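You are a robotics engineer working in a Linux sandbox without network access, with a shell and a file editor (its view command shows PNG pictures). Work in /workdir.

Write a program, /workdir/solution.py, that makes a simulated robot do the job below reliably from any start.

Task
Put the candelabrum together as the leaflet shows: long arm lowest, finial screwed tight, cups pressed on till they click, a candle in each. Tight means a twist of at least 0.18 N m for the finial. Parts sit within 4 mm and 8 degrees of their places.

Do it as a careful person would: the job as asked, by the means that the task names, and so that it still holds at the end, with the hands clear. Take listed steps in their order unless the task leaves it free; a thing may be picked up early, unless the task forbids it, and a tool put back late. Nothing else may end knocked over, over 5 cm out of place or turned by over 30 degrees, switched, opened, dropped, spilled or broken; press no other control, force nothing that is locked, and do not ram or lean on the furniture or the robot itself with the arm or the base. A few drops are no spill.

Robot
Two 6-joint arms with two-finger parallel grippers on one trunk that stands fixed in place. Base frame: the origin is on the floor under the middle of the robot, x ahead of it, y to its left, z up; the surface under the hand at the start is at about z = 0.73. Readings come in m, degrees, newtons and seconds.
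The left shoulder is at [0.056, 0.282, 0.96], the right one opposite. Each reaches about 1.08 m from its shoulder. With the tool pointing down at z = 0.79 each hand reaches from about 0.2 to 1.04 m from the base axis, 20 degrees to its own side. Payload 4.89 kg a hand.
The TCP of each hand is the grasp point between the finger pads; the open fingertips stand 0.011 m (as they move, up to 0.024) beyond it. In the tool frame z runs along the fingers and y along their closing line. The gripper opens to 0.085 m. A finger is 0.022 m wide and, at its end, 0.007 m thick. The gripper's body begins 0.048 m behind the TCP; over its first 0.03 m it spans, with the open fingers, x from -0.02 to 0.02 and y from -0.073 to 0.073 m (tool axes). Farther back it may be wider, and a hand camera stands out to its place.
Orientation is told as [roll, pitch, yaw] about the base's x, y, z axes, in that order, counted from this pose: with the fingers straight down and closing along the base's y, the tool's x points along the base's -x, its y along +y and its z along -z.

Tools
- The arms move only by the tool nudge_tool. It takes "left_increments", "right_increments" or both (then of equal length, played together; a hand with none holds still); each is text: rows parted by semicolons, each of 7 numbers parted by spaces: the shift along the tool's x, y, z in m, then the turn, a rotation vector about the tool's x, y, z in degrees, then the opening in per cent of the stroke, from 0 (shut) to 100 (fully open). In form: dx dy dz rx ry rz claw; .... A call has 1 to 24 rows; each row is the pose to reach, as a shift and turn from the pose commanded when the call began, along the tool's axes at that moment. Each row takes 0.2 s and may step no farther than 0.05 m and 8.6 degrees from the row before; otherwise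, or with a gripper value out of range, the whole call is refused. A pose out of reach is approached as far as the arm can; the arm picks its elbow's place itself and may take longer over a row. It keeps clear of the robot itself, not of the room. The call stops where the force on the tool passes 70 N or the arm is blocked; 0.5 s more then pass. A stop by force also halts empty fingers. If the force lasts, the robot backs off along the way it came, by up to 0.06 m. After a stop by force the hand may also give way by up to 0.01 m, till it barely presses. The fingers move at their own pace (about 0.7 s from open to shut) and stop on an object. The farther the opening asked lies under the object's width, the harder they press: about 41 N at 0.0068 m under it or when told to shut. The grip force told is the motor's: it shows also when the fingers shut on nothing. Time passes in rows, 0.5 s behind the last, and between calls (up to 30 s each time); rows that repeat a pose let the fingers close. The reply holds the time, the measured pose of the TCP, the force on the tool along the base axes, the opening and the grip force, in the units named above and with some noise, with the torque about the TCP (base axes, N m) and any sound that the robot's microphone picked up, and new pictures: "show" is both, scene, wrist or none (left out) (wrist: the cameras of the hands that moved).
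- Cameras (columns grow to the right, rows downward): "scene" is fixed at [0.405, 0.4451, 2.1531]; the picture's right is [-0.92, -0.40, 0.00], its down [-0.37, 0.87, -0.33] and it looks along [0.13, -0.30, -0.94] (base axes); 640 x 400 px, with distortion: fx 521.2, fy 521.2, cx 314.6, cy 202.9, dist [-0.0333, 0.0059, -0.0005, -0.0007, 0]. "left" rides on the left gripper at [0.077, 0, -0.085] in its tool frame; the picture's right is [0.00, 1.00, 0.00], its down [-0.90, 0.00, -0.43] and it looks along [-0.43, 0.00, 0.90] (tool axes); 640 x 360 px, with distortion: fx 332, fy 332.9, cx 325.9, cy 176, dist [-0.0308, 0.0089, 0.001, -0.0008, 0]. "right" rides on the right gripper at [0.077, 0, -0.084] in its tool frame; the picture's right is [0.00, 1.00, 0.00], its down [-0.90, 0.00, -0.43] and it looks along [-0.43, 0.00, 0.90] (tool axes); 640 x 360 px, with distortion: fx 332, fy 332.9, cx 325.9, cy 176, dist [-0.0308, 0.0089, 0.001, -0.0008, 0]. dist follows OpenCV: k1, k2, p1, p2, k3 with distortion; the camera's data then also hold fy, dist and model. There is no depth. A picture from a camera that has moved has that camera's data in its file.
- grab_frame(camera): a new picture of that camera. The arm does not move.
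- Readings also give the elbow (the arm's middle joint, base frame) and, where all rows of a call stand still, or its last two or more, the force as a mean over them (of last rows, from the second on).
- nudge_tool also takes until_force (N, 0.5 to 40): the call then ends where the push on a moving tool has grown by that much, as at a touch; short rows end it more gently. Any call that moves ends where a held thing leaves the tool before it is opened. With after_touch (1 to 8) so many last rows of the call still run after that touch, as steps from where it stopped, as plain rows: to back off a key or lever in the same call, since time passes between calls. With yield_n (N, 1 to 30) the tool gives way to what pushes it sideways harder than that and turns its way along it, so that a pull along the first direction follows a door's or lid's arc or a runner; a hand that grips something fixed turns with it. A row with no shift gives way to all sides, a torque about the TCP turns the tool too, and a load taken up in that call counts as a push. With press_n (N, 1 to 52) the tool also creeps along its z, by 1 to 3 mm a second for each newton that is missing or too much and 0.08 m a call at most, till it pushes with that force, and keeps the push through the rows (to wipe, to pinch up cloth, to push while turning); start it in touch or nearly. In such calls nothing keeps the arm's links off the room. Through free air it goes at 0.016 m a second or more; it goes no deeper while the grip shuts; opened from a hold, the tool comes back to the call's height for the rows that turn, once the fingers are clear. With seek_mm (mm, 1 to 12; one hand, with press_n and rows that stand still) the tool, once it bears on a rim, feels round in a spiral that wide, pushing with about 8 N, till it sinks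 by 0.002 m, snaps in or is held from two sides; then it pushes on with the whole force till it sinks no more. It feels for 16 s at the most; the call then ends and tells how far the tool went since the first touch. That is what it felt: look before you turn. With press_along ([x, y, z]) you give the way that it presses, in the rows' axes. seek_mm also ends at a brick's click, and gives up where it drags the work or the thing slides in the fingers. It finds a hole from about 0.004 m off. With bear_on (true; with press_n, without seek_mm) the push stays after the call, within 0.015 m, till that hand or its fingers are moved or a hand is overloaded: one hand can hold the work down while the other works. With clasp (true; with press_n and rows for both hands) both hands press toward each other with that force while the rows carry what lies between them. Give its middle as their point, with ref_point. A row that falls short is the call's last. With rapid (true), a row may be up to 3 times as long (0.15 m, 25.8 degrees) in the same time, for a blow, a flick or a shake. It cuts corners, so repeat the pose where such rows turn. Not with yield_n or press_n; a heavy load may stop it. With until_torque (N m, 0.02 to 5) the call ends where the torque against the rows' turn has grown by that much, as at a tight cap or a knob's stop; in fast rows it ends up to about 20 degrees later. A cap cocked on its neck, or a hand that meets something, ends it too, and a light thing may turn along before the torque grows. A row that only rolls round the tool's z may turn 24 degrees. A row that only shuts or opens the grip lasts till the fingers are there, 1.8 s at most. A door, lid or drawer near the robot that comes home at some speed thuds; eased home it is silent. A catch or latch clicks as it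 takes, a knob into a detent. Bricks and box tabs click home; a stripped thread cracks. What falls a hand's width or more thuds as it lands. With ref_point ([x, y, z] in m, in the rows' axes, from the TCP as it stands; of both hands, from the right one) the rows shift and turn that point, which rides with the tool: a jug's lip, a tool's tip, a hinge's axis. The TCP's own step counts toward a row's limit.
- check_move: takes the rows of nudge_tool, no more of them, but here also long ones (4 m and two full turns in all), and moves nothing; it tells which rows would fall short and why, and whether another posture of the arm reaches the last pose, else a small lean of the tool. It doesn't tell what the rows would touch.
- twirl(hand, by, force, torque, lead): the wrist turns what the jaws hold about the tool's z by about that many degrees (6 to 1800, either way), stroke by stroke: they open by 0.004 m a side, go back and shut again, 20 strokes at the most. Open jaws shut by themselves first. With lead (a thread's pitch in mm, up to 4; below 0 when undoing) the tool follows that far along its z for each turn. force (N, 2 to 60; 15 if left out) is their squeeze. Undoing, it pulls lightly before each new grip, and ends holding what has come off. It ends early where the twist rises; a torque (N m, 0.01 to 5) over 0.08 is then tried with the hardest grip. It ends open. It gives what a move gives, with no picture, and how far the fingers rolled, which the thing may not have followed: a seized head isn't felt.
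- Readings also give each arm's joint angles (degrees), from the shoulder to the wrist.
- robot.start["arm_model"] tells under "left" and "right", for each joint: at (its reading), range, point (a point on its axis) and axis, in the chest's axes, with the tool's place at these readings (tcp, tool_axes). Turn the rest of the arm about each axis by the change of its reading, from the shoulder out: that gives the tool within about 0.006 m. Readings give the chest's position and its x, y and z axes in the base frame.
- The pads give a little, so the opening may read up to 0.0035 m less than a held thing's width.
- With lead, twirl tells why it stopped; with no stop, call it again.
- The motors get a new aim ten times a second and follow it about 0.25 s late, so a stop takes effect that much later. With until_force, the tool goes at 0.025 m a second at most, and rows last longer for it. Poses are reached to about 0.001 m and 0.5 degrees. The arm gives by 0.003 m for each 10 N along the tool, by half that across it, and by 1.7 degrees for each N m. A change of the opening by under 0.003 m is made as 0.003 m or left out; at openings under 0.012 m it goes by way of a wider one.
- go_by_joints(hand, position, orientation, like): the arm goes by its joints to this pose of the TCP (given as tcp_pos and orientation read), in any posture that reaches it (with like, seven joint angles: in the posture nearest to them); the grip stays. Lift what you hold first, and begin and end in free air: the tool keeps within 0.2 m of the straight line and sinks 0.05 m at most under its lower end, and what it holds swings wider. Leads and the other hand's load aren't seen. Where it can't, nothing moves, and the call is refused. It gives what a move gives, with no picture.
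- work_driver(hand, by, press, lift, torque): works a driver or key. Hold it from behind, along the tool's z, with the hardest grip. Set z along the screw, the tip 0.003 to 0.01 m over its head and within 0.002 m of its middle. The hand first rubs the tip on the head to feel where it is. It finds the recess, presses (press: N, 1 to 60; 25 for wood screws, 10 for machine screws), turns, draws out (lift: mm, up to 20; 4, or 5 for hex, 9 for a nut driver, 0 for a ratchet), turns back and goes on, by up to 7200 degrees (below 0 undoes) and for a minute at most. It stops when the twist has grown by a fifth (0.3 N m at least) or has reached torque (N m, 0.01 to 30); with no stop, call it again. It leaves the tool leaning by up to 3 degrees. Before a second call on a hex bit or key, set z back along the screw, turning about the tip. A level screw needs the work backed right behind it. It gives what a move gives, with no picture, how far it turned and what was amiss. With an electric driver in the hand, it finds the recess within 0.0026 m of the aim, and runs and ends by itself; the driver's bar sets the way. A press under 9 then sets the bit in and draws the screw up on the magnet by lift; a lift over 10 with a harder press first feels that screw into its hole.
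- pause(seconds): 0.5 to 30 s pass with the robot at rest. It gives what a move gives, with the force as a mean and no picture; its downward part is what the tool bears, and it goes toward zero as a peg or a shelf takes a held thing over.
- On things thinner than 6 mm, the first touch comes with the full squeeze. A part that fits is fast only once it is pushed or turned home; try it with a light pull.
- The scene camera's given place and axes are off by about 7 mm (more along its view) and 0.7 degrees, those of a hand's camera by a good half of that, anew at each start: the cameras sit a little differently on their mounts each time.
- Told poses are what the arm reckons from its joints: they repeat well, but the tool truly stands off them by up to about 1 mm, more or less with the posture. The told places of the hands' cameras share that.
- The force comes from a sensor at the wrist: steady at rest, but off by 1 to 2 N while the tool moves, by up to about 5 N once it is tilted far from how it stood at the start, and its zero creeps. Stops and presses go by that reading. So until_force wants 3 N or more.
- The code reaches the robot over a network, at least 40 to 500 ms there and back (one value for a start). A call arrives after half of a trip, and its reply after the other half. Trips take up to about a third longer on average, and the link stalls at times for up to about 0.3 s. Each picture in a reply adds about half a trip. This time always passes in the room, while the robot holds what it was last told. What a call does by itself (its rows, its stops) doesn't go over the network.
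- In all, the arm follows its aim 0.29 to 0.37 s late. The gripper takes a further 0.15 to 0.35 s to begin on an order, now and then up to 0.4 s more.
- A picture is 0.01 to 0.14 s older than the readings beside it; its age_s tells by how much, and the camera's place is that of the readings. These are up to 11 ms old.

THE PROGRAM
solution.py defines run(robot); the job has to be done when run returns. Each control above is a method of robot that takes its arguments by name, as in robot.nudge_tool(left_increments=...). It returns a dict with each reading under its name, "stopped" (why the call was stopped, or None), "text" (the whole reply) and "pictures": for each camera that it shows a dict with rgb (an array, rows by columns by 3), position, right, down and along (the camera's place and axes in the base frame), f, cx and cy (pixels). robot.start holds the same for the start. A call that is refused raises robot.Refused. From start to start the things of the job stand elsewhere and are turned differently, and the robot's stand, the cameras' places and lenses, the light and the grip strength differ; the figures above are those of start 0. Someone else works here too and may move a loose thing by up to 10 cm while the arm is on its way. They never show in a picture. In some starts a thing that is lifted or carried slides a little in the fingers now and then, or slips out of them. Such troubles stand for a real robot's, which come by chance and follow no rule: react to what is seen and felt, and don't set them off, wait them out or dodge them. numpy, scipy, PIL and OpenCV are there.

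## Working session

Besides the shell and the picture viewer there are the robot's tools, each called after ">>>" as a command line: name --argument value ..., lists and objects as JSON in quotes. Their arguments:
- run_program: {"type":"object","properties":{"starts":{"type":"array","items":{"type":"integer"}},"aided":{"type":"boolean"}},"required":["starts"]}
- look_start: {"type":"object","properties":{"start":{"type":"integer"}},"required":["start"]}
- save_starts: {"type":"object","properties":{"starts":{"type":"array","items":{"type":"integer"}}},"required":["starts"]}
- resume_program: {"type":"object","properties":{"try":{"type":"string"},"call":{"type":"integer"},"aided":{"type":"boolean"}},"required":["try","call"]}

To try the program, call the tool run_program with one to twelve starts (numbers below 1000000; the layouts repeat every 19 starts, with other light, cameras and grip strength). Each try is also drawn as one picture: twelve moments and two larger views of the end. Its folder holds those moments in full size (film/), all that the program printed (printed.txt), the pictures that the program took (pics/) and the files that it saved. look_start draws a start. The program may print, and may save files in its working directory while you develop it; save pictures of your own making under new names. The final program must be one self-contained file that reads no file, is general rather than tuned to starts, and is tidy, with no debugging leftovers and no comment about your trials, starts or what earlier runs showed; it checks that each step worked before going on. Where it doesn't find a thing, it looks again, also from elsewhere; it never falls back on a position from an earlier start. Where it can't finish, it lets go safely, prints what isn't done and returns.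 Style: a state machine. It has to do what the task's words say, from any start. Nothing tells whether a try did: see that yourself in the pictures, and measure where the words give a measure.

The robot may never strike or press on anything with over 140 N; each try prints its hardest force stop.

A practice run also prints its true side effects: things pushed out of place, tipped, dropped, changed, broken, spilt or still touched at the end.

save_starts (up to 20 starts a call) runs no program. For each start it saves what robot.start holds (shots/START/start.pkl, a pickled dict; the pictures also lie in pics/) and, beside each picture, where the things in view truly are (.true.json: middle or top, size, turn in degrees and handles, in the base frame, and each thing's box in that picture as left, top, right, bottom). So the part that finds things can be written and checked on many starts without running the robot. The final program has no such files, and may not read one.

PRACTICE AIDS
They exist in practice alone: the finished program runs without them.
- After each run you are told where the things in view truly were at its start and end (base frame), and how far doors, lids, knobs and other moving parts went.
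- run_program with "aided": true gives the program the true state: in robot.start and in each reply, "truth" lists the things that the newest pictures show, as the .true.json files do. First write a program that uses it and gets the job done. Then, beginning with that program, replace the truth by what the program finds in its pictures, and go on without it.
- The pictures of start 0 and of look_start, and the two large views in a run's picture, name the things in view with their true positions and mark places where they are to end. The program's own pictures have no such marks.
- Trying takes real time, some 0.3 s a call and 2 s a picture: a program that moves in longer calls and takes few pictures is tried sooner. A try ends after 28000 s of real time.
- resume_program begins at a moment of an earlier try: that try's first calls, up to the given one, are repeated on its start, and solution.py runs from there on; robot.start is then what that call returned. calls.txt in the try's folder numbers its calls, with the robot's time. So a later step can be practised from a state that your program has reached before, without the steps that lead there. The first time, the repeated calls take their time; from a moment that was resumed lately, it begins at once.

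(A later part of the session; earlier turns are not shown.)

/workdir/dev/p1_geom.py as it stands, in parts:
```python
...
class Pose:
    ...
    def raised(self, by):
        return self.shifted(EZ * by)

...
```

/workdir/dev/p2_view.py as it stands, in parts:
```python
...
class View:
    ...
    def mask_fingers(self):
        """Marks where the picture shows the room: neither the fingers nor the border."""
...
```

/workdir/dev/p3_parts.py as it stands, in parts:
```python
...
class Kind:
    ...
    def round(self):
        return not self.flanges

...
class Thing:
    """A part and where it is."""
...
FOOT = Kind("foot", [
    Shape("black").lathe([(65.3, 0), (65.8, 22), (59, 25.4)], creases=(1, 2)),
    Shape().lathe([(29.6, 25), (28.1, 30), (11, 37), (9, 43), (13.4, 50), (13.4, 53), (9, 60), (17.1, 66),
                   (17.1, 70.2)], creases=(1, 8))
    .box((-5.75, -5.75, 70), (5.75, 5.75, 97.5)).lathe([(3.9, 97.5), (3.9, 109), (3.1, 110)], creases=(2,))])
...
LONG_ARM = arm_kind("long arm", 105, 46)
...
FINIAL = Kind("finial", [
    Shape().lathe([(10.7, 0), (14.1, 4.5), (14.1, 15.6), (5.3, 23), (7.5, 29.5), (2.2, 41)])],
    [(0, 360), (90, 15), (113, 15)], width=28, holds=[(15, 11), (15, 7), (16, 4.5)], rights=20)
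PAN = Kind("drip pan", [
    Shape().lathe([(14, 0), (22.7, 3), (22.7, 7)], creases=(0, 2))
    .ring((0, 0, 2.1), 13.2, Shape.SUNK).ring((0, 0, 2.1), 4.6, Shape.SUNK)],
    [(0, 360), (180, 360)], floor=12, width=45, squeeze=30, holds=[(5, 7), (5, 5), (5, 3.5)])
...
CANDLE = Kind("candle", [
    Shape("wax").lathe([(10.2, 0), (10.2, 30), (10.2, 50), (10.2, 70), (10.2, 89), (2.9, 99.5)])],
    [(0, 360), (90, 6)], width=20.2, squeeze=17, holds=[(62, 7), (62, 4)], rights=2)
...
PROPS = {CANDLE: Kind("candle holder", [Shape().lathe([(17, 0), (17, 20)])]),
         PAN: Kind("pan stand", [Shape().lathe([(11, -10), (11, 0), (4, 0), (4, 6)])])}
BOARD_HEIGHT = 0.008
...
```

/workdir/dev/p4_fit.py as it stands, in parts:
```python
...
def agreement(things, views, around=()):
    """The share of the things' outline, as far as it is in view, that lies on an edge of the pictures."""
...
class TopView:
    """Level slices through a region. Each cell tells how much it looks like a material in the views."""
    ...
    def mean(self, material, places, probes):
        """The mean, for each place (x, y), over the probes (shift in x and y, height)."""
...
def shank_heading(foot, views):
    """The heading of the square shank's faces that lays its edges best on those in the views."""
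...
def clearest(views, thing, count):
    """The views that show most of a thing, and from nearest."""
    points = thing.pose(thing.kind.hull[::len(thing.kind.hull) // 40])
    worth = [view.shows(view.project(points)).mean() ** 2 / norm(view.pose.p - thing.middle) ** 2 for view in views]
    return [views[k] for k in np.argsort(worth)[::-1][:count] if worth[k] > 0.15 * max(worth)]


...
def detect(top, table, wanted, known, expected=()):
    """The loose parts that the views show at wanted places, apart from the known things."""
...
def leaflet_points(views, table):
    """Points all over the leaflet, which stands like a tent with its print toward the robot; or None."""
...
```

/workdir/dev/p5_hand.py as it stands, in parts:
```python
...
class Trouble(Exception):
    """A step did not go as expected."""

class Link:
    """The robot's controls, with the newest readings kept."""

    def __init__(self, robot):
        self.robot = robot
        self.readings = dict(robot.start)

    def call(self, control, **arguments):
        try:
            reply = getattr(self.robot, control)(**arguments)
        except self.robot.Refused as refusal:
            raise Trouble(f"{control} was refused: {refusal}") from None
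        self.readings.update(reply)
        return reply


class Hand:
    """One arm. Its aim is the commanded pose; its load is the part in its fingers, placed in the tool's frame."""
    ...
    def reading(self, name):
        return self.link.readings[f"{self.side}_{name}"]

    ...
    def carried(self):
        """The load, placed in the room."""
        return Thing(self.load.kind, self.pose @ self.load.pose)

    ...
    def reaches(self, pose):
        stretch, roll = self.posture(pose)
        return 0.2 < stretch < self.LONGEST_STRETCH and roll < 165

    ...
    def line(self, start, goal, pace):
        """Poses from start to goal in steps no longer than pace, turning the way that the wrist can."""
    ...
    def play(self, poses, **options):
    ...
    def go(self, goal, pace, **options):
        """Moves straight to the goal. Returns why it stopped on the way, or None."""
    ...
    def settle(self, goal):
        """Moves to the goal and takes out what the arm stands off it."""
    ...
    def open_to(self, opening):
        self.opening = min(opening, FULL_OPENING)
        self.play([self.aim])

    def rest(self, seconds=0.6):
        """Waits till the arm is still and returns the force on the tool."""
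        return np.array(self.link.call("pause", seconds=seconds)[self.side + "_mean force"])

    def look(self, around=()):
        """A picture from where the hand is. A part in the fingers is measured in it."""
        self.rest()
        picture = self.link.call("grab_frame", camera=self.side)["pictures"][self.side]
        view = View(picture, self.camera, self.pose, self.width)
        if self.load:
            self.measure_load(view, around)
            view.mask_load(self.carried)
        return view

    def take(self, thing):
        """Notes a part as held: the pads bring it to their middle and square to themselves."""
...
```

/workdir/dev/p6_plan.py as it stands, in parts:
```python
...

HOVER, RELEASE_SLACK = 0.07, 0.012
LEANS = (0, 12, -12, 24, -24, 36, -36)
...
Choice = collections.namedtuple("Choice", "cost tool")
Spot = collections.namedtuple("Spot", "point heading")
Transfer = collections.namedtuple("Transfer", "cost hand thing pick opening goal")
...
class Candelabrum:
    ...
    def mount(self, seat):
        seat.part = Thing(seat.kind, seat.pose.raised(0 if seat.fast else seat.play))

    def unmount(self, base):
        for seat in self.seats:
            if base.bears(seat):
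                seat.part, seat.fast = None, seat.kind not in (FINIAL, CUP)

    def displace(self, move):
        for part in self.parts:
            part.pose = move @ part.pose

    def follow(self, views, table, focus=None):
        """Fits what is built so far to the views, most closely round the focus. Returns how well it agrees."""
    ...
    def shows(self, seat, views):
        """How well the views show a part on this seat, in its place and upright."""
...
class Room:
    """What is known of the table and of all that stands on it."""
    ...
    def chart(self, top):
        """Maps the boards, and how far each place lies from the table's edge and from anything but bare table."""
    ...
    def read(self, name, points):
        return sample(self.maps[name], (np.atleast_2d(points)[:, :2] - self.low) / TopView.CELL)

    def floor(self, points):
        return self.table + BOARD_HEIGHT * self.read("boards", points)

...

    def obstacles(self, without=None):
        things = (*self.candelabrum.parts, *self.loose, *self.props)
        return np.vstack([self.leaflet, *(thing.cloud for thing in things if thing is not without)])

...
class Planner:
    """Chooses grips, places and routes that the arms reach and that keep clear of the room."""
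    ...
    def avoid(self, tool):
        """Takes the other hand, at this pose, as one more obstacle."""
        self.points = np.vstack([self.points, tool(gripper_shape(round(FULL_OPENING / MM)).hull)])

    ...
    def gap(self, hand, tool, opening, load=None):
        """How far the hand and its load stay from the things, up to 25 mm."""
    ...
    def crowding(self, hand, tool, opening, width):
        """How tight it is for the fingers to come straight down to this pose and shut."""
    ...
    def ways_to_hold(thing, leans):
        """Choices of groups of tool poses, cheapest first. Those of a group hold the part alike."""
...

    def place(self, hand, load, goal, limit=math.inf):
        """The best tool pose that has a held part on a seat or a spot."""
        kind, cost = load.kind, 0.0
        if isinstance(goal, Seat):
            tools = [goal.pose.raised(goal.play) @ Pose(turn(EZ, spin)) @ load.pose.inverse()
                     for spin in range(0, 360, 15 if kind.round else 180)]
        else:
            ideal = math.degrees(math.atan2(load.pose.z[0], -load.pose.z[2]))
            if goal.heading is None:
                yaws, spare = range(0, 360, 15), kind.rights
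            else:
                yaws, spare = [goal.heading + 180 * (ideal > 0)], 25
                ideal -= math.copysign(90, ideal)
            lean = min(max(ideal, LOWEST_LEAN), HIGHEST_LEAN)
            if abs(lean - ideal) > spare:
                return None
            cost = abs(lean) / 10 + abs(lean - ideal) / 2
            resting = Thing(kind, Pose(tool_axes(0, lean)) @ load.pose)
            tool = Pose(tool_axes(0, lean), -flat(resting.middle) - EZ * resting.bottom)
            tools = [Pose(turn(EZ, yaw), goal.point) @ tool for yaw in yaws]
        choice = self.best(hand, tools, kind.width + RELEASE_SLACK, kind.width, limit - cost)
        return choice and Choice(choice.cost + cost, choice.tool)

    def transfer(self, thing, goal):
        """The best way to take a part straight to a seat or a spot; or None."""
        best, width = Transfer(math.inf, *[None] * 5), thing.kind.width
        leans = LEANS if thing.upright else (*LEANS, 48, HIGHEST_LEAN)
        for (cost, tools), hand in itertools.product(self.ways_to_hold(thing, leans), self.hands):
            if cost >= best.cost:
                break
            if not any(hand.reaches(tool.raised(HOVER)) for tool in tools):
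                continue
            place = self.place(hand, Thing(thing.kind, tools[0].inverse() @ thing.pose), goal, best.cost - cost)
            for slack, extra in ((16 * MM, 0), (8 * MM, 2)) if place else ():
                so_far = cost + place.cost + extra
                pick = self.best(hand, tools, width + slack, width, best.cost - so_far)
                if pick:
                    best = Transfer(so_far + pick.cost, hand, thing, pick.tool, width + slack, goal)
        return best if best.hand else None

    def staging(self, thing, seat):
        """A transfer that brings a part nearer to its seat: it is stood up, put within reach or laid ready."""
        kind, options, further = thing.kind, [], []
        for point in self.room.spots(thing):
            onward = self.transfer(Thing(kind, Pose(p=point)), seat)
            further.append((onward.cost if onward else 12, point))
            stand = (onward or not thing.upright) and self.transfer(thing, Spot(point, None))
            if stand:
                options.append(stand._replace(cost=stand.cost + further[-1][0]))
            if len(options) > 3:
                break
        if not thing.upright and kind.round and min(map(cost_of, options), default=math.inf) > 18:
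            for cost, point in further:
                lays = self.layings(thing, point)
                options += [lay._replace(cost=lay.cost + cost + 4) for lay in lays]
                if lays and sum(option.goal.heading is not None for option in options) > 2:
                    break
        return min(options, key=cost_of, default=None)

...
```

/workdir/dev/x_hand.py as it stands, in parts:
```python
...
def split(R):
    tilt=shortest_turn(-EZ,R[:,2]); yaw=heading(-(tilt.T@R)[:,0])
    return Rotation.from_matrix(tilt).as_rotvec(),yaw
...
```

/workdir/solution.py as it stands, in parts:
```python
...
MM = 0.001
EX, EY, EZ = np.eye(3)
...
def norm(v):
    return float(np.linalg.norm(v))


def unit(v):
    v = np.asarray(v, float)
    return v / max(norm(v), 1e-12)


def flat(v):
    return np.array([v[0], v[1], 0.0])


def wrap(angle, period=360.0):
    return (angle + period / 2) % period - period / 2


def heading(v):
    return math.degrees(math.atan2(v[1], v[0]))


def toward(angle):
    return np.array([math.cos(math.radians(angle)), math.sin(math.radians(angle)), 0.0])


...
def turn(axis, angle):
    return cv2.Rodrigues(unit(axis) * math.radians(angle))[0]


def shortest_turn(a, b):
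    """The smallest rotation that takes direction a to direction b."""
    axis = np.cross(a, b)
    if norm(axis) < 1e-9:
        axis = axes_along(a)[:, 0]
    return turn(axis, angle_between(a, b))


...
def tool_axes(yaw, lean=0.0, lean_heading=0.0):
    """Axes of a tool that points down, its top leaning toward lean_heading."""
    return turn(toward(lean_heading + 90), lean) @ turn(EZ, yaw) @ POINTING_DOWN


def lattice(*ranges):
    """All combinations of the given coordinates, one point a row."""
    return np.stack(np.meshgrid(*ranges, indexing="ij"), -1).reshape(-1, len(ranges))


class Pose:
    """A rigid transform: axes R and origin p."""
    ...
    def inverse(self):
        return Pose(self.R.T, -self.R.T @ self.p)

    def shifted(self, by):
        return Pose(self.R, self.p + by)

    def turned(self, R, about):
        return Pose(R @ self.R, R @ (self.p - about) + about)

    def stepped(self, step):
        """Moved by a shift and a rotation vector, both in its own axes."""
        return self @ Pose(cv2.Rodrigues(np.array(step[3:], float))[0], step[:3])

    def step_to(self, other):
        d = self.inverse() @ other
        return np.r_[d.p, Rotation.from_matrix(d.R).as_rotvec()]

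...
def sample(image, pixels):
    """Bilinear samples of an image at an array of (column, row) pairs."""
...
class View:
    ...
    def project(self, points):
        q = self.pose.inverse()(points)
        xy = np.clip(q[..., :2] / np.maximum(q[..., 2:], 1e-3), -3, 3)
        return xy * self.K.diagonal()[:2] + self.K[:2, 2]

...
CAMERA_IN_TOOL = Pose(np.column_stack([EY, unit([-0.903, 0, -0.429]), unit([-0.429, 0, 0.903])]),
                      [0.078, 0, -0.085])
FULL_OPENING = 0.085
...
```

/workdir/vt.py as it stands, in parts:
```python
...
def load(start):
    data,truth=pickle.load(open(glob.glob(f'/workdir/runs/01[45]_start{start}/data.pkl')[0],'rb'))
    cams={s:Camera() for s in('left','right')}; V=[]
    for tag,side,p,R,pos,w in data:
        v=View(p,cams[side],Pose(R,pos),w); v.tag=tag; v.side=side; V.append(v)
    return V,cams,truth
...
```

```bash
cd /workdir && python3 - <<'E'
p='dev/p6_plan.py'; s=open(p).read()
s=s.replace('''    def obstacles(self, without=None):''','''    def ground(self, thing, views):
        """Sets a round part that stands on the table or a board exactly upright on it."""
        levels = self.table + BOARD_HEIGHT * np.array([0, 1]) + [0, 0.01 * (thing.kind is PAN)]
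        level = levels[int(self.floor(thing.middle)[0] > self.table + BOARD_HEIGHT / 2)]
        if thing.kind.round and thing.tilt < 6 and abs(thing.pose.p[2] - level) < (4 + 3 * (thing.kind is CANDLE)) * MM:
            thing.pose = Pose(p=flat(thing.middle) + EZ * level)
            fit([thing], views, (2, 2, 0, 0, 0, 0), (2, 1, 0.7), [t for t in self.loose if t is not thing])

    def obstacles(self, without=None):''')
s=s.replace('''    def place(self, hand, load, goal, limit=math.inf):''','''    def grip(self, hand, thing, leans=LEANS):
        """The best tool pose to take hold of a part, whatever is to follow; or None."""
        best, width = Choice(math.inf, None), thing.kind.width
        for cost, tools in self.ways_to_hold(thing, leans):
            choice = self.best(hand, tools, width + SLACK, width, best.cost - cost) if cost < best.cost else None
            best = Choice(cost + choice.cost, choice.tool) if choice else best
        return best if best.tool else None

    def place(self, hand, load, goal, limit=math.inf):''')
s=s.replace("HOVER, RELEASE_SLACK = 0.07, 0.012","HOVER, SLACK, RELEASE_SLACK = 0.07, 0.016, 0.012")
s=s.replace("((16 * MM, 0), (8 * MM, 2))","((SLACK, 0), (SLACK / 2, 2))")
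open(p,'w').write(s)
E
cat > dev/p7_job.py <<'E'


# ---------------------------------------------------------------- the job

class State(enum.Enum):
    SURVEY = "look over the whole table"
    CHOOSE = "decide on the next step"
    APPROACH = "hover over a part and measure it"
    GRASP = "take it and lift it"
    CARRY = "bring it over its goal"
    INSERT = "lower it onto its seat"
    SET_DOWN = "lower it onto the table"
    SCREW = "screw the finial tight"
    PRESS = "press cups home"
    INSPECT = "look the finished work over"
    RECOVER = "free the hands after a trouble"
    FINISH = "clear the hands and report"


class Job:
    """The state machine. Each state is a method that returns the next state or raises Trouble."""

    MOST_TROUBLES, MOST_TRANSFERS = 20, 90
    THREAD_PITCH, TWIST_ASKED, TWIST_NEEDED, HARDEST_PRESS = 1.25, 0.28, 0.2, 50

    # Views round the foot: the tool's yaw, its lean toward the robot, where the foot is in the picture, how far off.
    ORBIT = ((0, 0, 0, -0.15, 0.21), (0, 0, 0.5, -0.15, 0.25), (0, 0, -0.5, -0.15, 0.25), (0, 25, 0, 0, 0.26),
             (-80, 0, 0.35, -0.1, 0.23), (-80, 20, -0.35, -0.1, 0.24), (-150, 0, 0, -0.1, 0.22),
             (80, 0, -0.35, -0.1, 0.23), (80, 20, 0.35, -0.1, 0.24), (150, 0, 0, -0.1, 0.22))
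    ROUND_TRIP = ((0, 15, 0, -0.05, 0.34), (-70, 10, 0, 0, 0.33), (70, 10, 0, 0, 0.33))

    def __init__(self, robot):
        self.link = Link(robot)
        self.hands = [Hand(self.link, side) for side in ("left", "right")]
        self.room = Room()
        self.work = self.room.candelabrum
        self.transfer = None
        self.surveys = self.troubles = self.transfers = 0
        self.up_to_date = False

    def run(self):
        state = State.SURVEY
        while state is not State.FINISH:
            try:
                state = getattr(self, state.name.lower())()
            except Trouble as trouble:
                print(f"Trouble in the step '{state.value}': {trouble}.")
                self.troubles += 1
                state = State.RECOVER if self.troubles <= self.MOST_TROUBLES else State.FINISH
        self.finish()

    # ---- moving and looking

    def planner(self, without=None):
        return Planner(self.room, self.hands, without)

    def travel(self, hand, goal, planner=None):
        """Takes a hand to a pose by a clear route. Returns False, unmoved, where there is none."""
        route = hand.reaches(goal) and (planner or self.planner()).route(hand, goal)
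        for pose in route or ():
            if norm(hand.aim.step_to(pose)) > 1e-4:
                hand.move(pose)
        return bool(route)

    def bring(self, hand, goal, planner=None):
        if not self.travel(hand, goal, planner):
            raise Trouble(f"there is no clear way for the {hand.side} hand")

    def make_way_for(self, hand):
        for other in self.hands:
            if other is not hand and norm(other.aim.p - other.home.p) > 0.02:
                self.bring(other, other.home)

    def views_from(self, hand, poses):
        self.make_way_for(hand)
        hand.open_to(FULL_OPENING)
        return [hand.look() for pose in poses if self.travel(hand, pose)]

    def overview(self, hand):
        """Pictures of this hand's half of the table; from other places in each survey."""
        dx, dy, yaw = ((0, 0, 0), (-0.04, 0.06, -25), (0.02, -0.08, 20))[self.surveys % 3]
        return self.views_from(hand, [Pose(tool_axes(hand.sign * yaw), [x + dx, hand.sign * (y + dy), 1.04])
                                      for row, y in enumerate((0.5, 0.28, 0.06))
                                      for x in (0.44, 0.61, 0.78)[::(-1) ** row]])

    def views_round(self, hand, centre, stations):
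        bearing, poses = hand.bearing(centre), []
        for yaw, lean, u, v, distance in stations:
            R = turn(toward(bearing - 90), lean) @ tool_axes(bearing + yaw)
            camera = Pose(R) @ CAMERA_IN_TOOL
            poses.append(Pose(R, centre - distance * unit(camera.R @ [u, v, 1]) - camera.p))
        return self.views_from(hand, [pose for pose in poses if pose.p[2] > self.room.table + 0.155])

    def find_foot(self, views):
        matches = TopView(views, Room.CENTRE, Room.HALF_SIZE).matches(FOOT, 0, 360, self.room.table)
        for foot in matches[:4]:
            fit([foot], clearest(views, foot, 5), (10, 10, 0, 0, 0, 0), (14, 8, 4, 2))
            foot.score += agreement([foot], clearest(views, foot, 5))
        if not matches:
            raise Trouble("the foot is not in sight")
        return max(matches[:4], key=lambda foot: foot.score)

    def measure_bare_foot(self, guess):
        """Looks at the foot from all sides. This also tells how each camera sits on its mount."""
        self.work.foot.part = guess
        places, headings = [], []
        for hand in self.hands:
            views = self.views_round(hand, guess.pose([0, 0, 0.05]), self.ORBIT)
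            if len(views) < 4:
                raise Trouble("the foot cannot be seen from enough sides")
            foot = Thing(FOOT, guess.pose)
            fit([foot], views, (15, 15, 5, 0, 0, 0), (20, 14, 10, 7, 5, 3, 2), camera=hand.camera)
            hand.camera.calibrated = True
            for view in views:
                view.mask_fingers()
            foot.pose = Pose(turn(EZ, shank_heading(foot, views)), foot.pose.p)
            fit([foot], views, (2, 2, 2, 0, 0, 0), (1.5, 1, 1, 0.7), camera=hand.camera)
            if min(agreement([foot], [view]) for view in views) < 0.35:
                raise Trouble("the pictures of the foot do not agree")
            places.append(foot.pose.p)
            headings.append(heading(foot.pose.x))
        if norm(places[0] - places[1]) > 5 * MM:
            raise Trouble("the foot has moved")
        yaw = 90 + wrap(headings[0] + wrap(headings[1] - headings[0], 90) / 2 - 90, 90)
        self.work.foot.part = Thing(FOOT, Pose(turn(EZ, yaw), np.mean(places, axis=0)))
        self.room.table = self.work.foot.part.pose.p[2]

    def find_work(self, guess, views):
        """Finds where the candelabrum, as far as it is built, now stands and how it is turned."""
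        work, views = self.work, clearest(views, guess, 6)
        before = work.foot.part.pose
        moves = [Pose(turn(EZ, yaw) @ before.R, guess.pose.p) @ before.inverse() for yaw in range(-88, 90, 4)]
        scores = [agreement([Thing(part.kind, move @ part.pose) for part in work.parts[1:3]], views[:3])
                  for move in moves]
        work.displace(moves[int(np.argmax(scores))])
        if work.follow(views, self.room.table) < SEEN:
            raise Trouble("the candelabrum is not as it was built")

    def review_seats(self):
        """Looks the candelabrum over and notes which seats hold their parts. Returns whether all was as thought."""
        centre = self.work.foot.part.pose([0, 0, 0.13])
        views = [view for hand in self.hands for view in self.views_round(hand, centre, self.ROUND_TRIP)]
        if not views or self.work.follow(views, self.room.table) < SEEN:
            raise Trouble("the candelabrum is not where it stood")
        as_thought = True
        for seat in self.work.seats:
            if seat.carrier.part:
                score = self.work.shows(seat, views)
                if seat.part and score < 0.3:
                    print(f"A {seat.kind.name} is not on its seat.")
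                    self.work.unmount(seat)
                    as_thought = False
                elif not seat.part and score > 0.55:
                    self.work.mount(seat)
                    as_thought = False
        return as_thought

    def follow_work(self, views, focus):
        if self.work.follow(views, self.room.table, focus) < 0.35:
            raise Trouble("the candelabrum is not where it stood")

    # ---- states

    def survey(self):
        room = self.room
        views = [view for hand in self.hands[::-1] for view in self.overview(hand)]
        self.surveys += 1
        guess = self.find_foot(views)
        if self.work.arms[0].part:
            self.find_work(guess, views)
            self.review_seats()
        else:
            self.measure_bare_foot(guess)
        for view in views:
            view.mask_fingers()
        top = TopView(views, Room.CENTRE, Room.HALF_SIZE)
        room.chart(top)
        leaflet = leaflet_points(views, room.table)
        room.leaflet = room.leaflet if leaflet is None else leaflet
        room.loose = detect(top, room.table, room.on_table, self.work.parts)
        room.props = room.props or [Thing(PROPS[thing.kind], thing.pose) for thing in room.loose
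                                    if thing.kind in PROPS and thing.upright]
        self.up_to_date = True
        return State.CHOOSE

    def choose(self):
        if not self.up_to_date:
            return State.SURVEY
        for stage in self.work.stages:
            empty = [seat for seat in stage if not seat.part]
            if empty:
                self.transfer = self.plan_for(max(empty, key=lambda seat: seat.pose.p[0]))
                self.transfers += 1
                return State.APPROACH if self.transfers <= self.MOST_TRANSFERS else State.FINISH
            if not all(seat.fast for seat in stage):
                return State.SCREW if stage[0].kind is FINIAL else State.PRESS
        return State.INSPECT

    def plan_for(self, seat):
        """The next transfer toward filling a seat. A part that hems in the wanted one is moved first."""
        def access(thing):
            planner = self.planner(thing)
            return min(map(cost_of, filter(None, (planner.grip(hand, thing) for hand in self.hands))), default=99)

        things = [thing for thing in self.room.loose if thing.kind is seat.kind]
        if not things:
            raise Trouble(f"no {seat.kind.name} is in sight")
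        direct = [self.planner(thing).transfer(thing, seat) for thing in things if thing.upright]
        if any(direct):
            return min(filter(None, direct), key=cost_of)
        for cost, thing in sorted(((access(thing), thing) for thing in things), key=operator.itemgetter(0)):
            in_the_way = [other for other in self.room.loose if not other.upright and other is not thing
                          and norm(other.middle - thing.middle) < 0.08 and cost > 6 and access(other) < cost]
            for mover in (*in_the_way, thing):
                transfer = self.planner(mover).staging(mover, seat if mover is thing else None)
                if transfer:
                    return transfer
        raise Trouble(f"no {seat.kind.name} can be got at")

    def approach(self):
        room, (_, hand, thing, pick, opening, _) = self.room, self.transfer
        self.make_way_for(hand)
        hover, before = pick.raised(HOVER), thing.pose
        if hand.opening != opening:
            hand.open_to(opening)
        asides = [hover.shifted(side * 0.05 * hover.y + rise * EZ) for rise in (0.045, 0) for side in (1, -1)]
        planner = self.planner()
        asides = [pose for pose in asides if hand.reaches(pose) and planner.gap(hand, pose, opening) > 0.02]
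        views = [hand.look() for pose in asides[:1] if self.travel(hand, pose)]
        self.bring(hand, hover)
        views.append(hand.look())
        centre = thing.middle
        room.loose.remove(thing)
        known = [*self.work.parts, *room.loose]
        found = detect(TopView(views, centre, (0.1 + thing.kind.radius,) * 2), room.table,
                       lambda point: norm(flat(point - centre)) < 0.04, known, [thing])
        found = [other for other in found if agreement([other], views[-1:], known) > 0.4]
        if not found:
            raise Trouble(f"the {thing.kind.name} is not where it was")
        seen = min(found, key=lambda other: norm(other.middle - centre))
        room.loose.append(seen)
        room.ground(seen, views)
        if seen.kind.round:
            seen.pose = Pose(shortest_turn(before.z, seen.pose.z) @ before.R, seen.pose.p)
        pick = seen.pose @ before.inverse() @ pick
        step = hover.step_to(pick.raised(HOVER))
        if (seen.kind is not thing.kind or norm(step[:3]) > 0.012 or norm(step[3:]) > 0.15
                or self.planner(seen).crowding(hand, pick, opening, seen.kind.width) == math.inf):
            return State.CHOOSE
        self.transfer = self.transfer._replace(thing=seen, pick=pick)
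        return State.GRASP

    def close_on(self, hand, tool, kind):
        """Lowers the open fingers round a part and shuts them."""
        hand.settle(tool.raised(HOVER - 0.01))
        if hand.go(tool, 0.005, until_force=6):
            if hand.pose.p[2] > tool.p[2] + 3 * MM:
                raise Trouble(f"the fingers met something on their way down to the {kind.name}")
            tool = hand.pose.raised(MM)
        hand.settle(tool)
        hand.open_to(kind.squeeze)
        if not hand.grips(kind):
            raise Trouble(f"the fingers shut to {hand.width / MM:.0f} mm, which is not the {kind.name}'s width")

    def let_go(self, hand, slack=RELEASE_SLACK):
        hand.load = None
        hand.go(hand.pose, 0.01)
        hand.open_to(hand.width + slack)
        hand.move(hand.aim.raised(HOVER), 0.012)

    def grasp(self):
        _, hand, thing, pick, _, _ = self.transfer
        self.close_on(hand, pick, thing.kind)
        self.room.loose.remove(thing)
        hand.take(thing)
        hand.move(pick.raised(0.025), 0.005, until_force=20)
        hand.move(pick.raised(HOVER), 0.02)
        return State.CARRY

    def carry(self):
        hand, goal = self.transfer.hand, self.transfer.goal
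        hand.look()
        place = self.planner().place(hand, hand.load, goal)
        if not place:
            raise Trouble(f"the {hand.load.kind.name} cannot be put there as it now lies in the fingers")
        self.bring(hand, place.tool.raised(HOVER))
        return State.INSERT if isinstance(goal, Seat) else State.SET_DOWN

    def insert(self):
        hand, seat = self.transfer.hand, self.transfer.goal
        depth = seat.entry - seat.play

        def aligned(views, twist=0):
            self.follow_work(views, seat.pose([0, 0, seat.entry]))
            goal = seat.pose.raised(seat.play)
            spin = heading(goal.R.T @ hand.aim.R @ hand.load.pose.x)
            spin = spin if seat.kind.round else 180 * round(spin / 180) + twist
            return goal @ Pose(turn(EZ, spin)) @ hand.load.pose.inverse()

        def height():
            return hand.carried.pose.p[2] - seat.pose.p[2] - seat.play

        for twist in (0, 4, -4):
            views = [hand.look(self.work.parts)]
            tool = aligned(views, twist)
            if norm(hand.aim.step_to(tool)[3:]) > 0.2:
                return State.CARRY
            hand.settle(tool.raised(depth + 0.012))
            views.append(hand.look(self.work.parts))
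            tool = aligned(views, twist)
            hand.settle(tool.raised(depth + 0.005))
            hand.go(tool.raised(-0.005), 0.002, until_force=4)
            allowed = min(0.42 * depth, 0.005)
            if height() > allowed:
                hand.feel_in()
            if abs(height()) < allowed:
                self.work.mount(seat)
                self.let_go(hand)
                views = [hand.look()]
                self.follow_work(views, seat.pose.p)
                if self.work.shows(seat, views) < 0.3:
                    raise Trouble(f"the {seat.kind.name} does not show on its seat")
                return State.CHOOSE
            hand.move(hand.aim.raised(depth + 0.01), 0.005)
            hand.move(tool.raised(HOVER))
        raise Trouble(f"the {seat.kind.name} does not go onto its seat")

    def set_down(self):
        hand, spot = self.transfer.hand, self.transfer.goal
        view = hand.look()
        probes = view.project(spot.point + lattice(*[np.linspace(-0.03, 0.03, 9)] * 2, [0]))
        if (sample(view.maps["table"], probes)[view.shows(probes)] < 0.3).sum() > 10:
            raise Trouble("the place to set the part down is not free")
        place = self.planner().place(hand, hand.load, spot)
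        if not place or norm(hand.aim.step_to(place.tool)[3:]) > 0.3:
            return State.CARRY
        hand.settle(place.tool.raised(0.015))
        hand.go(place.tool.raised(-0.008), 0.002, until_force=4)
        thing = hand.carried
        if thing.bottom > self.room.table + 0.007:
            hand.move(place.tool.raised(HOVER), 0.01)
            raise Trouble(f"the {thing.kind.name} met something above the table")
        if spot.heading is None:
            thing.pose = Pose(turn(EZ, heading(thing.pose.x)), flat(thing.pose.p) + EZ * self.room.table)
        self.room.loose.append(thing)
        self.let_go(hand)
        return State.CHOOSE

    def take_hold(self, hand, seat, tool, planner):
        """Grips a part that sits on its seat. Returns the tool's pose there and the force on it before the grip."""
        grip, opening = seat.part.pose.inverse() @ tool, seat.kind.width + SLACK
        hand.open_to(opening)
        self.bring(hand, tool.raised(HOVER), planner)
        views = [hand.look()]
        self.follow_work(views, seat.pose.p)
        if self.work.shows(seat, views) < 0.3:
            raise Trouble(f"the {seat.kind.name} does not show on its seat")
        unloaded = hand.rest()
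        self.close_on(hand, seat.part.pose @ grip, seat.kind)
        return seat.part.pose @ grip, unloaded

    def best_grip(self, seat, hands, planner, leans=LEANS):
        grips = [(planner.grip(hand, seat.part, leans), hand) for hand in hands]
        if not any(grip for grip, _ in grips):
            raise Trouble(f"the {seat.kind.name} is out of reach on its seat")
        grip, hand = min(((grip, hand) for grip, hand in grips if grip), key=lambda pair: pair[0].cost)
        return hand, grip.tool

    def screw(self):
        seat = self.work.finial
        hand, tool = self.best_grip(seat, self.hands, self.planner(seat.part), leans=(0,))
        self.make_way_for(hand)
        tool, _ = self.take_hold(hand, seat, tool, self.planner())
        for _ in range(7):
            reply = self.link.call("twirl", hand=hand.side, by=720, lead=self.THREAD_PITCH, torque=self.TWIST_ASKED)
            hand.aim, hand.opening = hand.pose, hand.width
            sunk = min(reply["fingers rolled"] / 360 * self.THREAD_PITCH * MM, seat.part.pose.p[2] - seat.pose.p[2])
            seat.part.pose, tool = seat.part.pose.raised(-sunk), tool.raised(-sunk)
            hand.settle(tool)
            if reply["stopped"] and hand.twist_held(self.TWIST_NEEDED):
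                break
        else:
            raise Trouble("the finial does not come tight")
        self.let_go(hand)
        seat.part.pose = seat.pose
        views = [hand.look()]
        self.follow_work(views, seat.pose.p)
        if self.work.shows(seat, views) < 0.3:
            raise Trouble("the finial is stuck above its seat")
        seat.fast = True
        return State.CHOOSE

    def press(self):
        """The cups of the long arm lie outside the foot, so they are pressed together lest it tip."""
        seat = next(seat for seat in self.work.cups if not seat.fast)
        if seat.carrier.kind is LONG_ARM:
            seats = sorted(self.work.cups[:2], key=lambda seat: -seat.pose.p[1])
            candidates = [[hand] for hand in self.hands]
        else:
            seats, candidates = [seat], [self.hands]
        held = []
        for seat, hands in zip(seats, candidates):
            planners = self.planner(seat.part), self.planner()
            for planner, (other, *_) in itertools.product(planners, held):
                planner.avoid(other.pose)
            hand, tool = self.best_grip(seat, hands, planners[0])
            if not held:
                self.make_way_for(hand)
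            held.append((hand, seat, *self.take_hold(hand, seat, tool, planners[1])))
        clicks, pushing = sum(seat.fast for seat in seats), held
        while pushing and clicks < len(seats):
            for hand, *_ in pushing:
                clicks += clicks_in(hand.play([hand.aim.raised(-1.5 * MM)] * 3))
            pushing = [(hand, seat, tool, unloaded) for hand, seat, tool, unloaded in pushing
                       if hand.reading("mean force")[2] - unloaded[2] < self.HARDEST_PRESS
                       and hand.pose.p[2] > tool.p[2] - 6 * MM and hand.aim.p[2] > tool.p[2] - 0.04]
        for share in (0.35, 0.5, 1):
            for hand, *_ in held:
                hand.play([hand.aim.raised(share * (hand.pose.p[2] - hand.aim.p[2]))])
        for hand, seat, _, unloaded in held:
            seat.fast = clicks >= len(seats) or hand.resists_pull(unloaded)
            if seat.fast:
                seat.part.pose = seat.pose
        for hand, *_ in held:
            self.let_go(hand)
        if not all(seat.fast for seat in seats):
            raise Trouble("a cup did not click home")
        for hand, *_ in held[1:]:
            planner = self.planner()
            planner.avoid(held[0][0].pose)
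            self.bring(hand, hand.home, planner)
        return State.CHOOSE

    def inspect(self):
        if self.review_seats():
            return State.FINISH
        raise Trouble("the candelabrum is not complete")

    def recover(self):
        self.up_to_date = False
        for hand in self.hands:
            hand.aim = hand.aim if norm(hand.aim.p - hand.pose.p) < 0.05 else hand.pose
            if hand.load and not hand.grips(hand.load.kind):
                hand.load = None
            if not hand.load and hand.aim.p[2] < 1.03:
                hand.withdraw()
        for hand in self.hands:
            if hand.load:
                spots = [Spot(point, angle) for angle in (None, *range(0, 360, 90))
                         for point in np.roll(self.room.spots(hand.carried)[:8], -self.troubles, axis=0)]
                planner = self.planner()
                spot = next((spot for spot in spots if planner.place(hand, hand.load, spot)), None)
                if not spot:
                    raise Trouble(f"there is no place to put the {hand.load.kind.name} down")
                self.transfer = Transfer(0, hand, None, None, None, spot)
                return State.CARRY
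        return State.SURVEY

    def finish(self):
        for hand in self.hands:
            try:
                if hand.load:
                    hand.go(hand.aim.raised(self.room.table - hand.carried.bottom), 0.004, until_force=4)
                    hand.load = None
                if hand.aim.p[2] < 1.03:
                    hand.withdraw()
                self.bring(hand, hand.home)
            except Trouble as trouble:
                print(f"The {hand.side} hand stays where it is: {trouble}.")
        undone = collections.Counter(f"{seat.kind.name} {'not made fast' if seat.part else 'not put on'}"
                                     for seat in self.work.seats if not (seat.part and seat.fast))
        if undone:
            print("Not done: " + "; ".join(f"{count} x {what}" for what, count in undone.items()) + ".")
        else:
            print("The candelabrum is together.")


def run(robot):
    Job(robot).run()
E
python3 - <<'E'
p='/workdir/dev/p5_hand.py'; s=open(p).read()
s=s.replace('''class Link:''','''def clicks_in(reply):
    return sum(line.count("snap") + line.count("click") for line in reply["text"].splitlines() if "heard" in line)


class Link:''')
s=s.replace('''    def look(self, around=()):''','''    def withdraw(self):
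        """Takes any push off the fingers, opens them and raises the hand."""
        self.go(self.pose, 0.01)
        self.open_to(self.width + 0.012)
        rises = [pose for pose in self.line(self.aim, self.aim.raised(0.07), 0.01) if self.reaches(pose)]
        if rises:
            self.go(rises[-1], 0.01)

    def feel_in(self):
        """Lets the load feel its way over a rim into its seat."""
        self.play([self.aim] * 3, press_n=8, seek_mm=3, press_along=[float(v) for v in -self.aim.R[2]])
        self.aim = self.pose

    def twist_held(self, needed):
        """Whether the part between the fingers stands up to this twist. The fingers end open."""
        def twist():
            self.rest(0.5)
            return self.reading("wrist_torque")[2]

        opening, start = self.opening, self.aim
        free = np.mean([twist() for _ in range(3)])
        self.open_to(0)
        held = 0
        for _ in range(24):
            if twist() - free > needed:
                held += 1
            else:
                self.play([self.aim.stepped([0, 0, 0, 0, 0, math.radians(0.3)])])
            if held == 3:
                break
        self.open_to(opening)
        self.move(start)
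        return held == 3

    def resists_pull(self, unloaded):
        """Whether the part between the fingers stays where it is under a light pull."""
        start = self.pose
        while self.rest()[2] - unloaded[2] > -2.5 and self.aim.p[2] < start.p[2] + 6 * MM:
            self.play([self.aim.raised(0.7 * MM)])
        resists = self.pose.p[2] < start.p[2] + 2 * MM
        self.go(start, 0.002)
        return resists

    def look(self, around=()):''')
open(p,'w').write(s)
p='/workdir/dev/p6_plan.py'; s=open(p).read()
s=s.replace('''            onward = self.transfer(Thing(kind, Pose(p=point)), seat)''','''            onward = seat and self.transfer(Thing(kind, Pose(p=point)), seat)''')
open(p,'w').write(s)
E
cat > dev/dbg.py <<'E'


# ======== development hooks (not part of the final program)
import pickle, time, traceback
np.set_printoptions(precision=4, suppress=True, linewidth=200)
DBG = dict(views=[], truth=[], job=None, n=0, state='', t0=time.time(), calls=0)
LOG = open('log.txt', 'w')
def log(*a): print(*a, file=LOG); LOG.flush()
def mmv(v): return '[' + ' '.join('%.1f' % (x * 1000) for x in v) + ']'
def desc(t): return '%s yaw %.0f lean %.0f' % (mmv(t.p), wrap(heading(t.y) - 90), math.degrees(math.asin(t.x[2])))
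NAMES = {'candelabrum foot': 'foot', 'candle cup': 'cup', 'dinner candle': 'candle'}
def vs(t):
    c = [u for u in DBG['truth'] if NAMES.get(u['name'], u['name']) == t.kind.name]
    if not c: return ''
    u = min(c, key=lambda u: norm(t.middle - u['centre']))
    return 'err %s tilt %.0f/%d' % (mmv(t.middle - u['centre']), t.tilt, u['tilt']) + (' yaw %.1f' % wrap(heading(t.pose.x) - u['yaw'], 90) if t.kind.flanges or t.kind is FOOT else '')
def hook(cls, name):
    def deco(f):
        old = getattr(cls, name); setattr(cls, name, lambda self, *a, **k: f(old, self, *a, **k))
    return deco
@hook(Link, 'call')
def _(old, self, control, **k):
    r = old(self, control, **k); DBG['calls'] += 1
    if control == 'grab_frame': DBG['pic'] = r['pictures'][k['camera']]; DBG['truth'] = r.get('truth') or []
    else:
        extra = [l[:150] for l in r['text'].split('\n') if l and not l.startswith(('left', 'right', 'chest', 'clock')) and 'changed by as much' not in l]
        if extra: log('   >> #%d' % DBG['calls'], control, extra)
    return r
@hook(Hand, 'look')
def _(old, self, *a):
    before = self.load
    v = old(self, *a); J = DBG['job']; v.n = len(DBG['views'])
    pk = lambda t: (t.kind.name, t.pose.R, t.pose.p)
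    pic = dict(DBG['pic']); pic['rgb'] = cv2.imencode('.png', np.asarray(pic['rgb']))[1]
    rec = dict(n=v.n, state=DBG['state'], call=DBG['calls'], side=self.side, pic=pic, tool=(v.tool.R, v.tool.p), width=v.opening, mount=(self.camera.mount.R, self.camera.mount.p), truth=DBG['truth'],
               parts=[pk(t) for t in J.work.parts], loose=[pk(t) for t in J.room.loose], load=self.load and pk(self.carried), before=before and pk(before), table=J.room.table)
    DBG['views'].append(0)
    with open('views.pkl', 'ab') as f: pickle.dump(rec, f)
    if self.load:
        s = before.pose.step_to(self.load.pose)
        log('   v%d load %.2f moved %s %.1f deg' % (v.n, self.load.score, mmv(self.load.middle - before.middle), math.degrees(norm(s[3:]))), vs(self.carried))
    return v
@hook(Hand, 'go')
def _(old, self, goal, pace, **k):
    r = old(self, goal, pace, **k)
    if k.get('until_force', 99) < 10 and (r or self.load): log('   touch' if r else '   NO touch', 'above goal %.1f' % ((self.pose.p[2] - goal.p[2]) * 1000), 'lat', mmv((self.pose.p - goal.p)[:2]), self.reading('force'))
    return r
@hook(Hand, 'twist_held')
def _(old, self, n):
    c = DBG['calls']; r = old(self, n); log('   twist held', r, DBG['calls'] - c, 'calls'); return r
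@hook(Candelabrum, 'follow')
def _(old, self, views, *a):
    p = self.foot.part.pose; r = old(self, views, *a)
    log('   v%d follow %.2f moved %s' % (views[-1].n, r, mmv(self.foot.part.pose.p - p.p)), vs(self.foot.part), *[vs(a.part)[-9:] for a in self.arms if a.part]); return r
@hook(Candelabrum, 'shows')
def _(old, self, seat, views):
    r = old(self, seat, views); log('   shows', seat.kind.name, 'on' if seat.part else 'EMPTY', '%.2f' % r, vs(seat.part) if seat.part and len(views) == 1 else ''); return r
@hook(Room, 'ground')
def _(old, self, thing, views):
    a = vs(thing); old(self, thing, views); log('   v%d seen' % views[-1].n, thing.kind.name, '%.2f' % thing.score, mmv(thing.middle), 'tilt %.0f' % thing.tilt, a, '->', vs(thing))
for _s in State:
    def _f(old, self, _s=_s):
        DBG['job'] = self; DBG['state'] = _s.name
        if _s not in (State.CHOOSE, State.GRASP): log('%s #%d t=%.0f cpu=%.0f' % (_s.name, DBG['calls'], self.link.readings['clock'], time.process_time()))
        try: r = old(self)
        except Trouble as e: log('!! TROUBLE #%d v%d' % (DBG['calls'], len(DBG['views'])), _s.name, e); raise
        except Exception: log(traceback.format_exc()); raise
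        if _s is State.SURVEY: log('   found', [(t.kind.name, round(float(t.score), 2), round(t.tilt)) for t in self.room.loose], 'table %.4f' % self.room.table, mmv(self.work.foot.part.pose.p))
        if _s is State.CHOOSE and r is State.APPROACH:
            t = self.transfer; log('PLAN', t.thing.kind.name, 'tilt %.0f' % t.thing.tilt, t.hand.side, 'cost %.1f' % t.cost, desc(t.pick), '->', 'seat ' + mmv(t.goal.pose.p) if isinstance(t.goal, Seat) else (mmv(t.goal.point), t.goal.heading))
        return r
    hook(Job, _s.name.lower())(_f)
E
cat > build.sh <<'E'
#!/bin/bash
cd /workdir; if [ "$1" = final ]; then cat dev/p[1-7]_*.py > solution.py; else cat dev/p[1-7]_*.py dev/dbg.py > solution.py; fi; python3 -m py_compile solution.py && wc -l solution.py
E
chmod +x build.sh; ./build.sh; python3 -m pyflakes solution.py 2>&1 | head
```

```text
1930 solution.py
python3.13: No module named pyflakes
```

>>> run_program --starts '[100,112]' --aided true

```text
start 100: the program crashed; ended at 1245 s after 768 calls; force stops 0; side effects: none; picture: runs/016_start100/film.png
truly, at the start (base frame, m): candelabrum foot middle [0.756, -0.06, 0.785], turned 117.0 degrees; long arm middle [0.905, 0.111, 0.754], turned -76.0 degrees; short arm middle [0.775, 0.178, 0.766], turned 70.0 degrees; drip pan middle [0.69, 0.302, 0.751], turned -97.0 degrees; dinner candle middle [0.685, -0.42, 0.788], turned -90.0 degrees; drip pan middle [0.682, 0.237, 0.751], turned -97.0 degrees; dinner candle middle [0.742, -0.42, 0.788], turned -90.0 degrees; drip pan middle [0.675, 0.171, 0.751], turned -97.0 degrees; dinner candle middle [0.799, -0.42, 0.788], turned -90.0 degrees; drip pan middle [0.667, 0.105, 0.751], turned -97.0 degrees; dinner candle middle [0.856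, -0.42, 0.788], turned -90.0 degrees; finial middle [0.701, -0.293, 0.751], turned 92.0 degrees; candle cup middle [0.702, -0.241, 0.752], turned -15.0 degrees; candle cup middle [0.913, -0.477, 0.744], turned 166.0 degrees; candle cup middle [0.795, -0.308, 0.752], turned 136.0 degrees; candle cup middle [0.925, -0.304, 0.744], turned 126.0 degrees
truly, at the end (base frame, m): candelabrum foot middle [0.764, -0.06, 0.785], turned 115.0 degrees; long arm middle [0.764, -0.06, 0.823], turned -64.0 degrees; short arm middle [0.764, -0.06, 0.842], turned 26.0 degrees; drip pan middle [0.719, 0.036, 0.837], turned -162.0 degrees; dinner candle middle [0.685, -0.42, 0.788], turned -90.0 degrees; drip pan middle [0.702, -0.089, 0.861], turned -162.0 degrees; dinner candle middle [0.742, -0.42, 0.788], turned -90.0 degrees; drip pan middle [0.825, -0.03, 0.861], turned -116.0 degrees; dinner candle middle [0.799, -0.42, 0.788], turned -90.0 degrees; drip pan middle [0.809, -0.154, 0.837], turned -166.0 degrees; dinner candle middle [0.856, -0.42, 0.788], turned -90.0 degrees; finial middle [0.764, -0.06, 0.848], turned 99.0 degrees; candle cup middle [0.662, -0.181, 0.748], turned -135.0 degrees; candle cup middle [0.913, -0.477, 0.744], turned 166.0 degrees; candle cup middle [0.741, 0.044, 0.744], turned -112.0 degrees; candle cup middle [0.925, -0.304, 0.744], turned 126.0 degrees
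Trouble in the step 'lower it onto its seat': the cup does not show on its seat.
Traceback (most recent call last):
  File "solution.py", line 1858, in run
    Job(robot).run()
    ~~~~~~~~~~~~~~^^
  File "solution.py", line 1424, in run
    state = getattr(self, state.name.lower())()
  File "solution.py", line 1877, in <lambda>
    old = getattr(cls, name); setattr(cls, name, lambda self, *a, **k: f(old, self, *a, **k))
                                                                       ~^^^^^^^^^^^^^^^^^^^^
  File "solution.py", line 1923, in _f
    try: r = old(self)
             ~~~^^^^^^
  File "solution.py", line 1547, in survey
    guess = self.find_foot(views)
  File "solution.py", line 1474, in find_foot
    matches = TopView(views, Room.CENTRE, Room.HALF_SIZE).matches(FOOT, 0, 360, self.room.table)
  File "solution.py", line 685, in matches
    scores = np.array([self.mean(shape.colour, places, inner @ turn(EZ, yaw).T)
                       ~~~~~~~~~^^^^^^^^^^^^^^^^^^^^^^^^^^^^^^^^^^^^^^^^^^^^^^^
  File "solution.py", line 666, in mean
    total += sample(self.slice(material, layer), cells).sum(1)
             ~~~~~~^^^^^^^^^^^^^^^^^^^^^^^^^^^^^^^^^^^^
  File "solution.py", line 291, in sample
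    out = cv2.remap(image, grid, None, cv2.INTER_LINEAR, borderMode=cv2.BORDER_REPLICATE)
cv2.error: OpenCV(4.12.0) /io/opencv/modules/imgproc/src/imgwarp.cpp:1713: error: (-215:Assertion failed) dst.cols < SHRT_MAX && dst.rows < SHRT_MAX && src.cols < SHRT_MAX && src.rows < SHRT_MAX in function 'remap'

start 112: the program ran to its end; ended at 5301 s after 2821 calls; force stops 0; side effects: none; picture: runs/016_start112/film.png
truly, at the start (base frame, m): candelabrum foot middle [0.601, -0.103, 0.785], turned 55.0 degrees; long arm middle [0.771, 0.111, 0.753], turned -99.0 degrees; short arm middle [0.71, 0.291, 0.765], turned -5.0 degrees; drip pan middle [0.494, 0.313, 0.751], turned -88.0 degrees; dinner candle middle [0.535, -0.42, 0.788], turned -90.0 degrees; drip pan middle [0.496, 0.247, 0.751], turned -88.0 degrees; dinner candle middle [0.592, -0.42, 0.788], turned -90.0 degrees; drip pan middle [0.497, 0.181, 0.751], turned -88.0 degrees; dinner candle middle [0.649, -0.42, 0.788], turned -90.0 degrees; drip pan middle [0.499, 0.115, 0.751], turned -88.0 degrees; dinner candle middle [0.706, -0.42, 0.788], turned -90.0 degrees; finial middle [0.454, -0.378, 0.74], turned 165.0 degrees; candle cup middle [0.524, -0.245, 0.752], turned -2.0 degrees; candle cup middle [0.592, -0.35, 0.756], turned 0.0 degrees; candle cup middle [0.649, -0.35, 0.756], turned 0.0 degrees; candle cup middle [0.796, -0.253, 0.744], turned 5.0 degrees
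truly, at the end (base frame, m): candelabrum foot middle [0.599, -0.102, 0.785], turned 51.0 degrees; long arm middle [0.599, -0.102, 0.823], turned -130.0 degrees; short arm middle [0.599, -0.102, 0.842], turned -40.0 degrees; drip pan middle [0.539, 0.266, 0.741], turned -148.0 degrees; dinner candle middle [0.535, -0.42, 0.788], turned -90.0 degrees; drip pan middle [0.547, -0.057, 0.861], turned -82.0 degrees; dinner candle middle [0.592, -0.42, 0.788], turned -90.0 degrees; drip pan middle [0.65, -0.146, 0.861], turned -82.0 degrees; dinner candle middle [0.649, -0.42, 0.788], turned -90.0 degrees; drip pan middle [0.666, -0.021, 0.837], turned -72.0 degrees; dinner candle middle [0.706, -0.42, 0.788], turned -90.0 degrees; finial middle [0.599, -0.102, 0.848], turned 96.0 degrees; candle cup middle [0.524, -0.245, 0.752], turned -2.0 degrees; candle cup middle [0.592, -0.35, 0.756], turned 0.0 degrees; candle cup middle [0.649, -0.35, 0.756], turned 0.0 degrees; candle cup middle [0.796, -0.253, 0.744], turned 5.0 degrees
Trouble in the step 'screw the finial tight': the finial does not come tight.
Trouble in the step 'bring it over its goal': the drip pan slipped out of the left hand.
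Trouble in the step 'decide on the next step': no drip pan can be got at.
Trouble in the step 'decide on the next step': no drip pan can be got at.
Trouble in the step 'decide on the next step': no drip pan can be got at.
Trouble in the step 'decide on the next step': no drip pan can be got at.
Trouble in the step 'decide on the next step': no drip pan can be got at.
Trouble in the step 'decide on the next step': no drip pan can be got at.
Trouble in the step 'decide on the next step': no drip pan can be got at.
Trouble in the step 'decide on the next step': no drip pan can be got at.
Trouble in the step 'decide on the next step': no drip pan can be got at.
Trouble in the step 'decide on the next step': no drip pan can be got at.
Trouble in the step 'decide on the next step': no drip pan can be got at.
Trouble in the step 'decide on the next step': no drip pan can be got at.
Trouble in the step 'decide on the next step': no drip pan can be got at.
Trouble in the step 'decide on the next step': no drip pan can be got at.
Trouble in the step 'decide on the next step': no drip pan can be got at.
Trouble in the step 'decide on the next step': no drip pan can be got at.
Trouble in the step 'decide on the next step': no drip pan can be got at.
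Trouble in the step 'decide on the next step': no drip pan can be got at.
Trouble in the step 'decide on the next step': no drip pan can be got at.
Not done: 1 x drip pan not put on; 4 x cup not put on; 4 x candle not put on.
```

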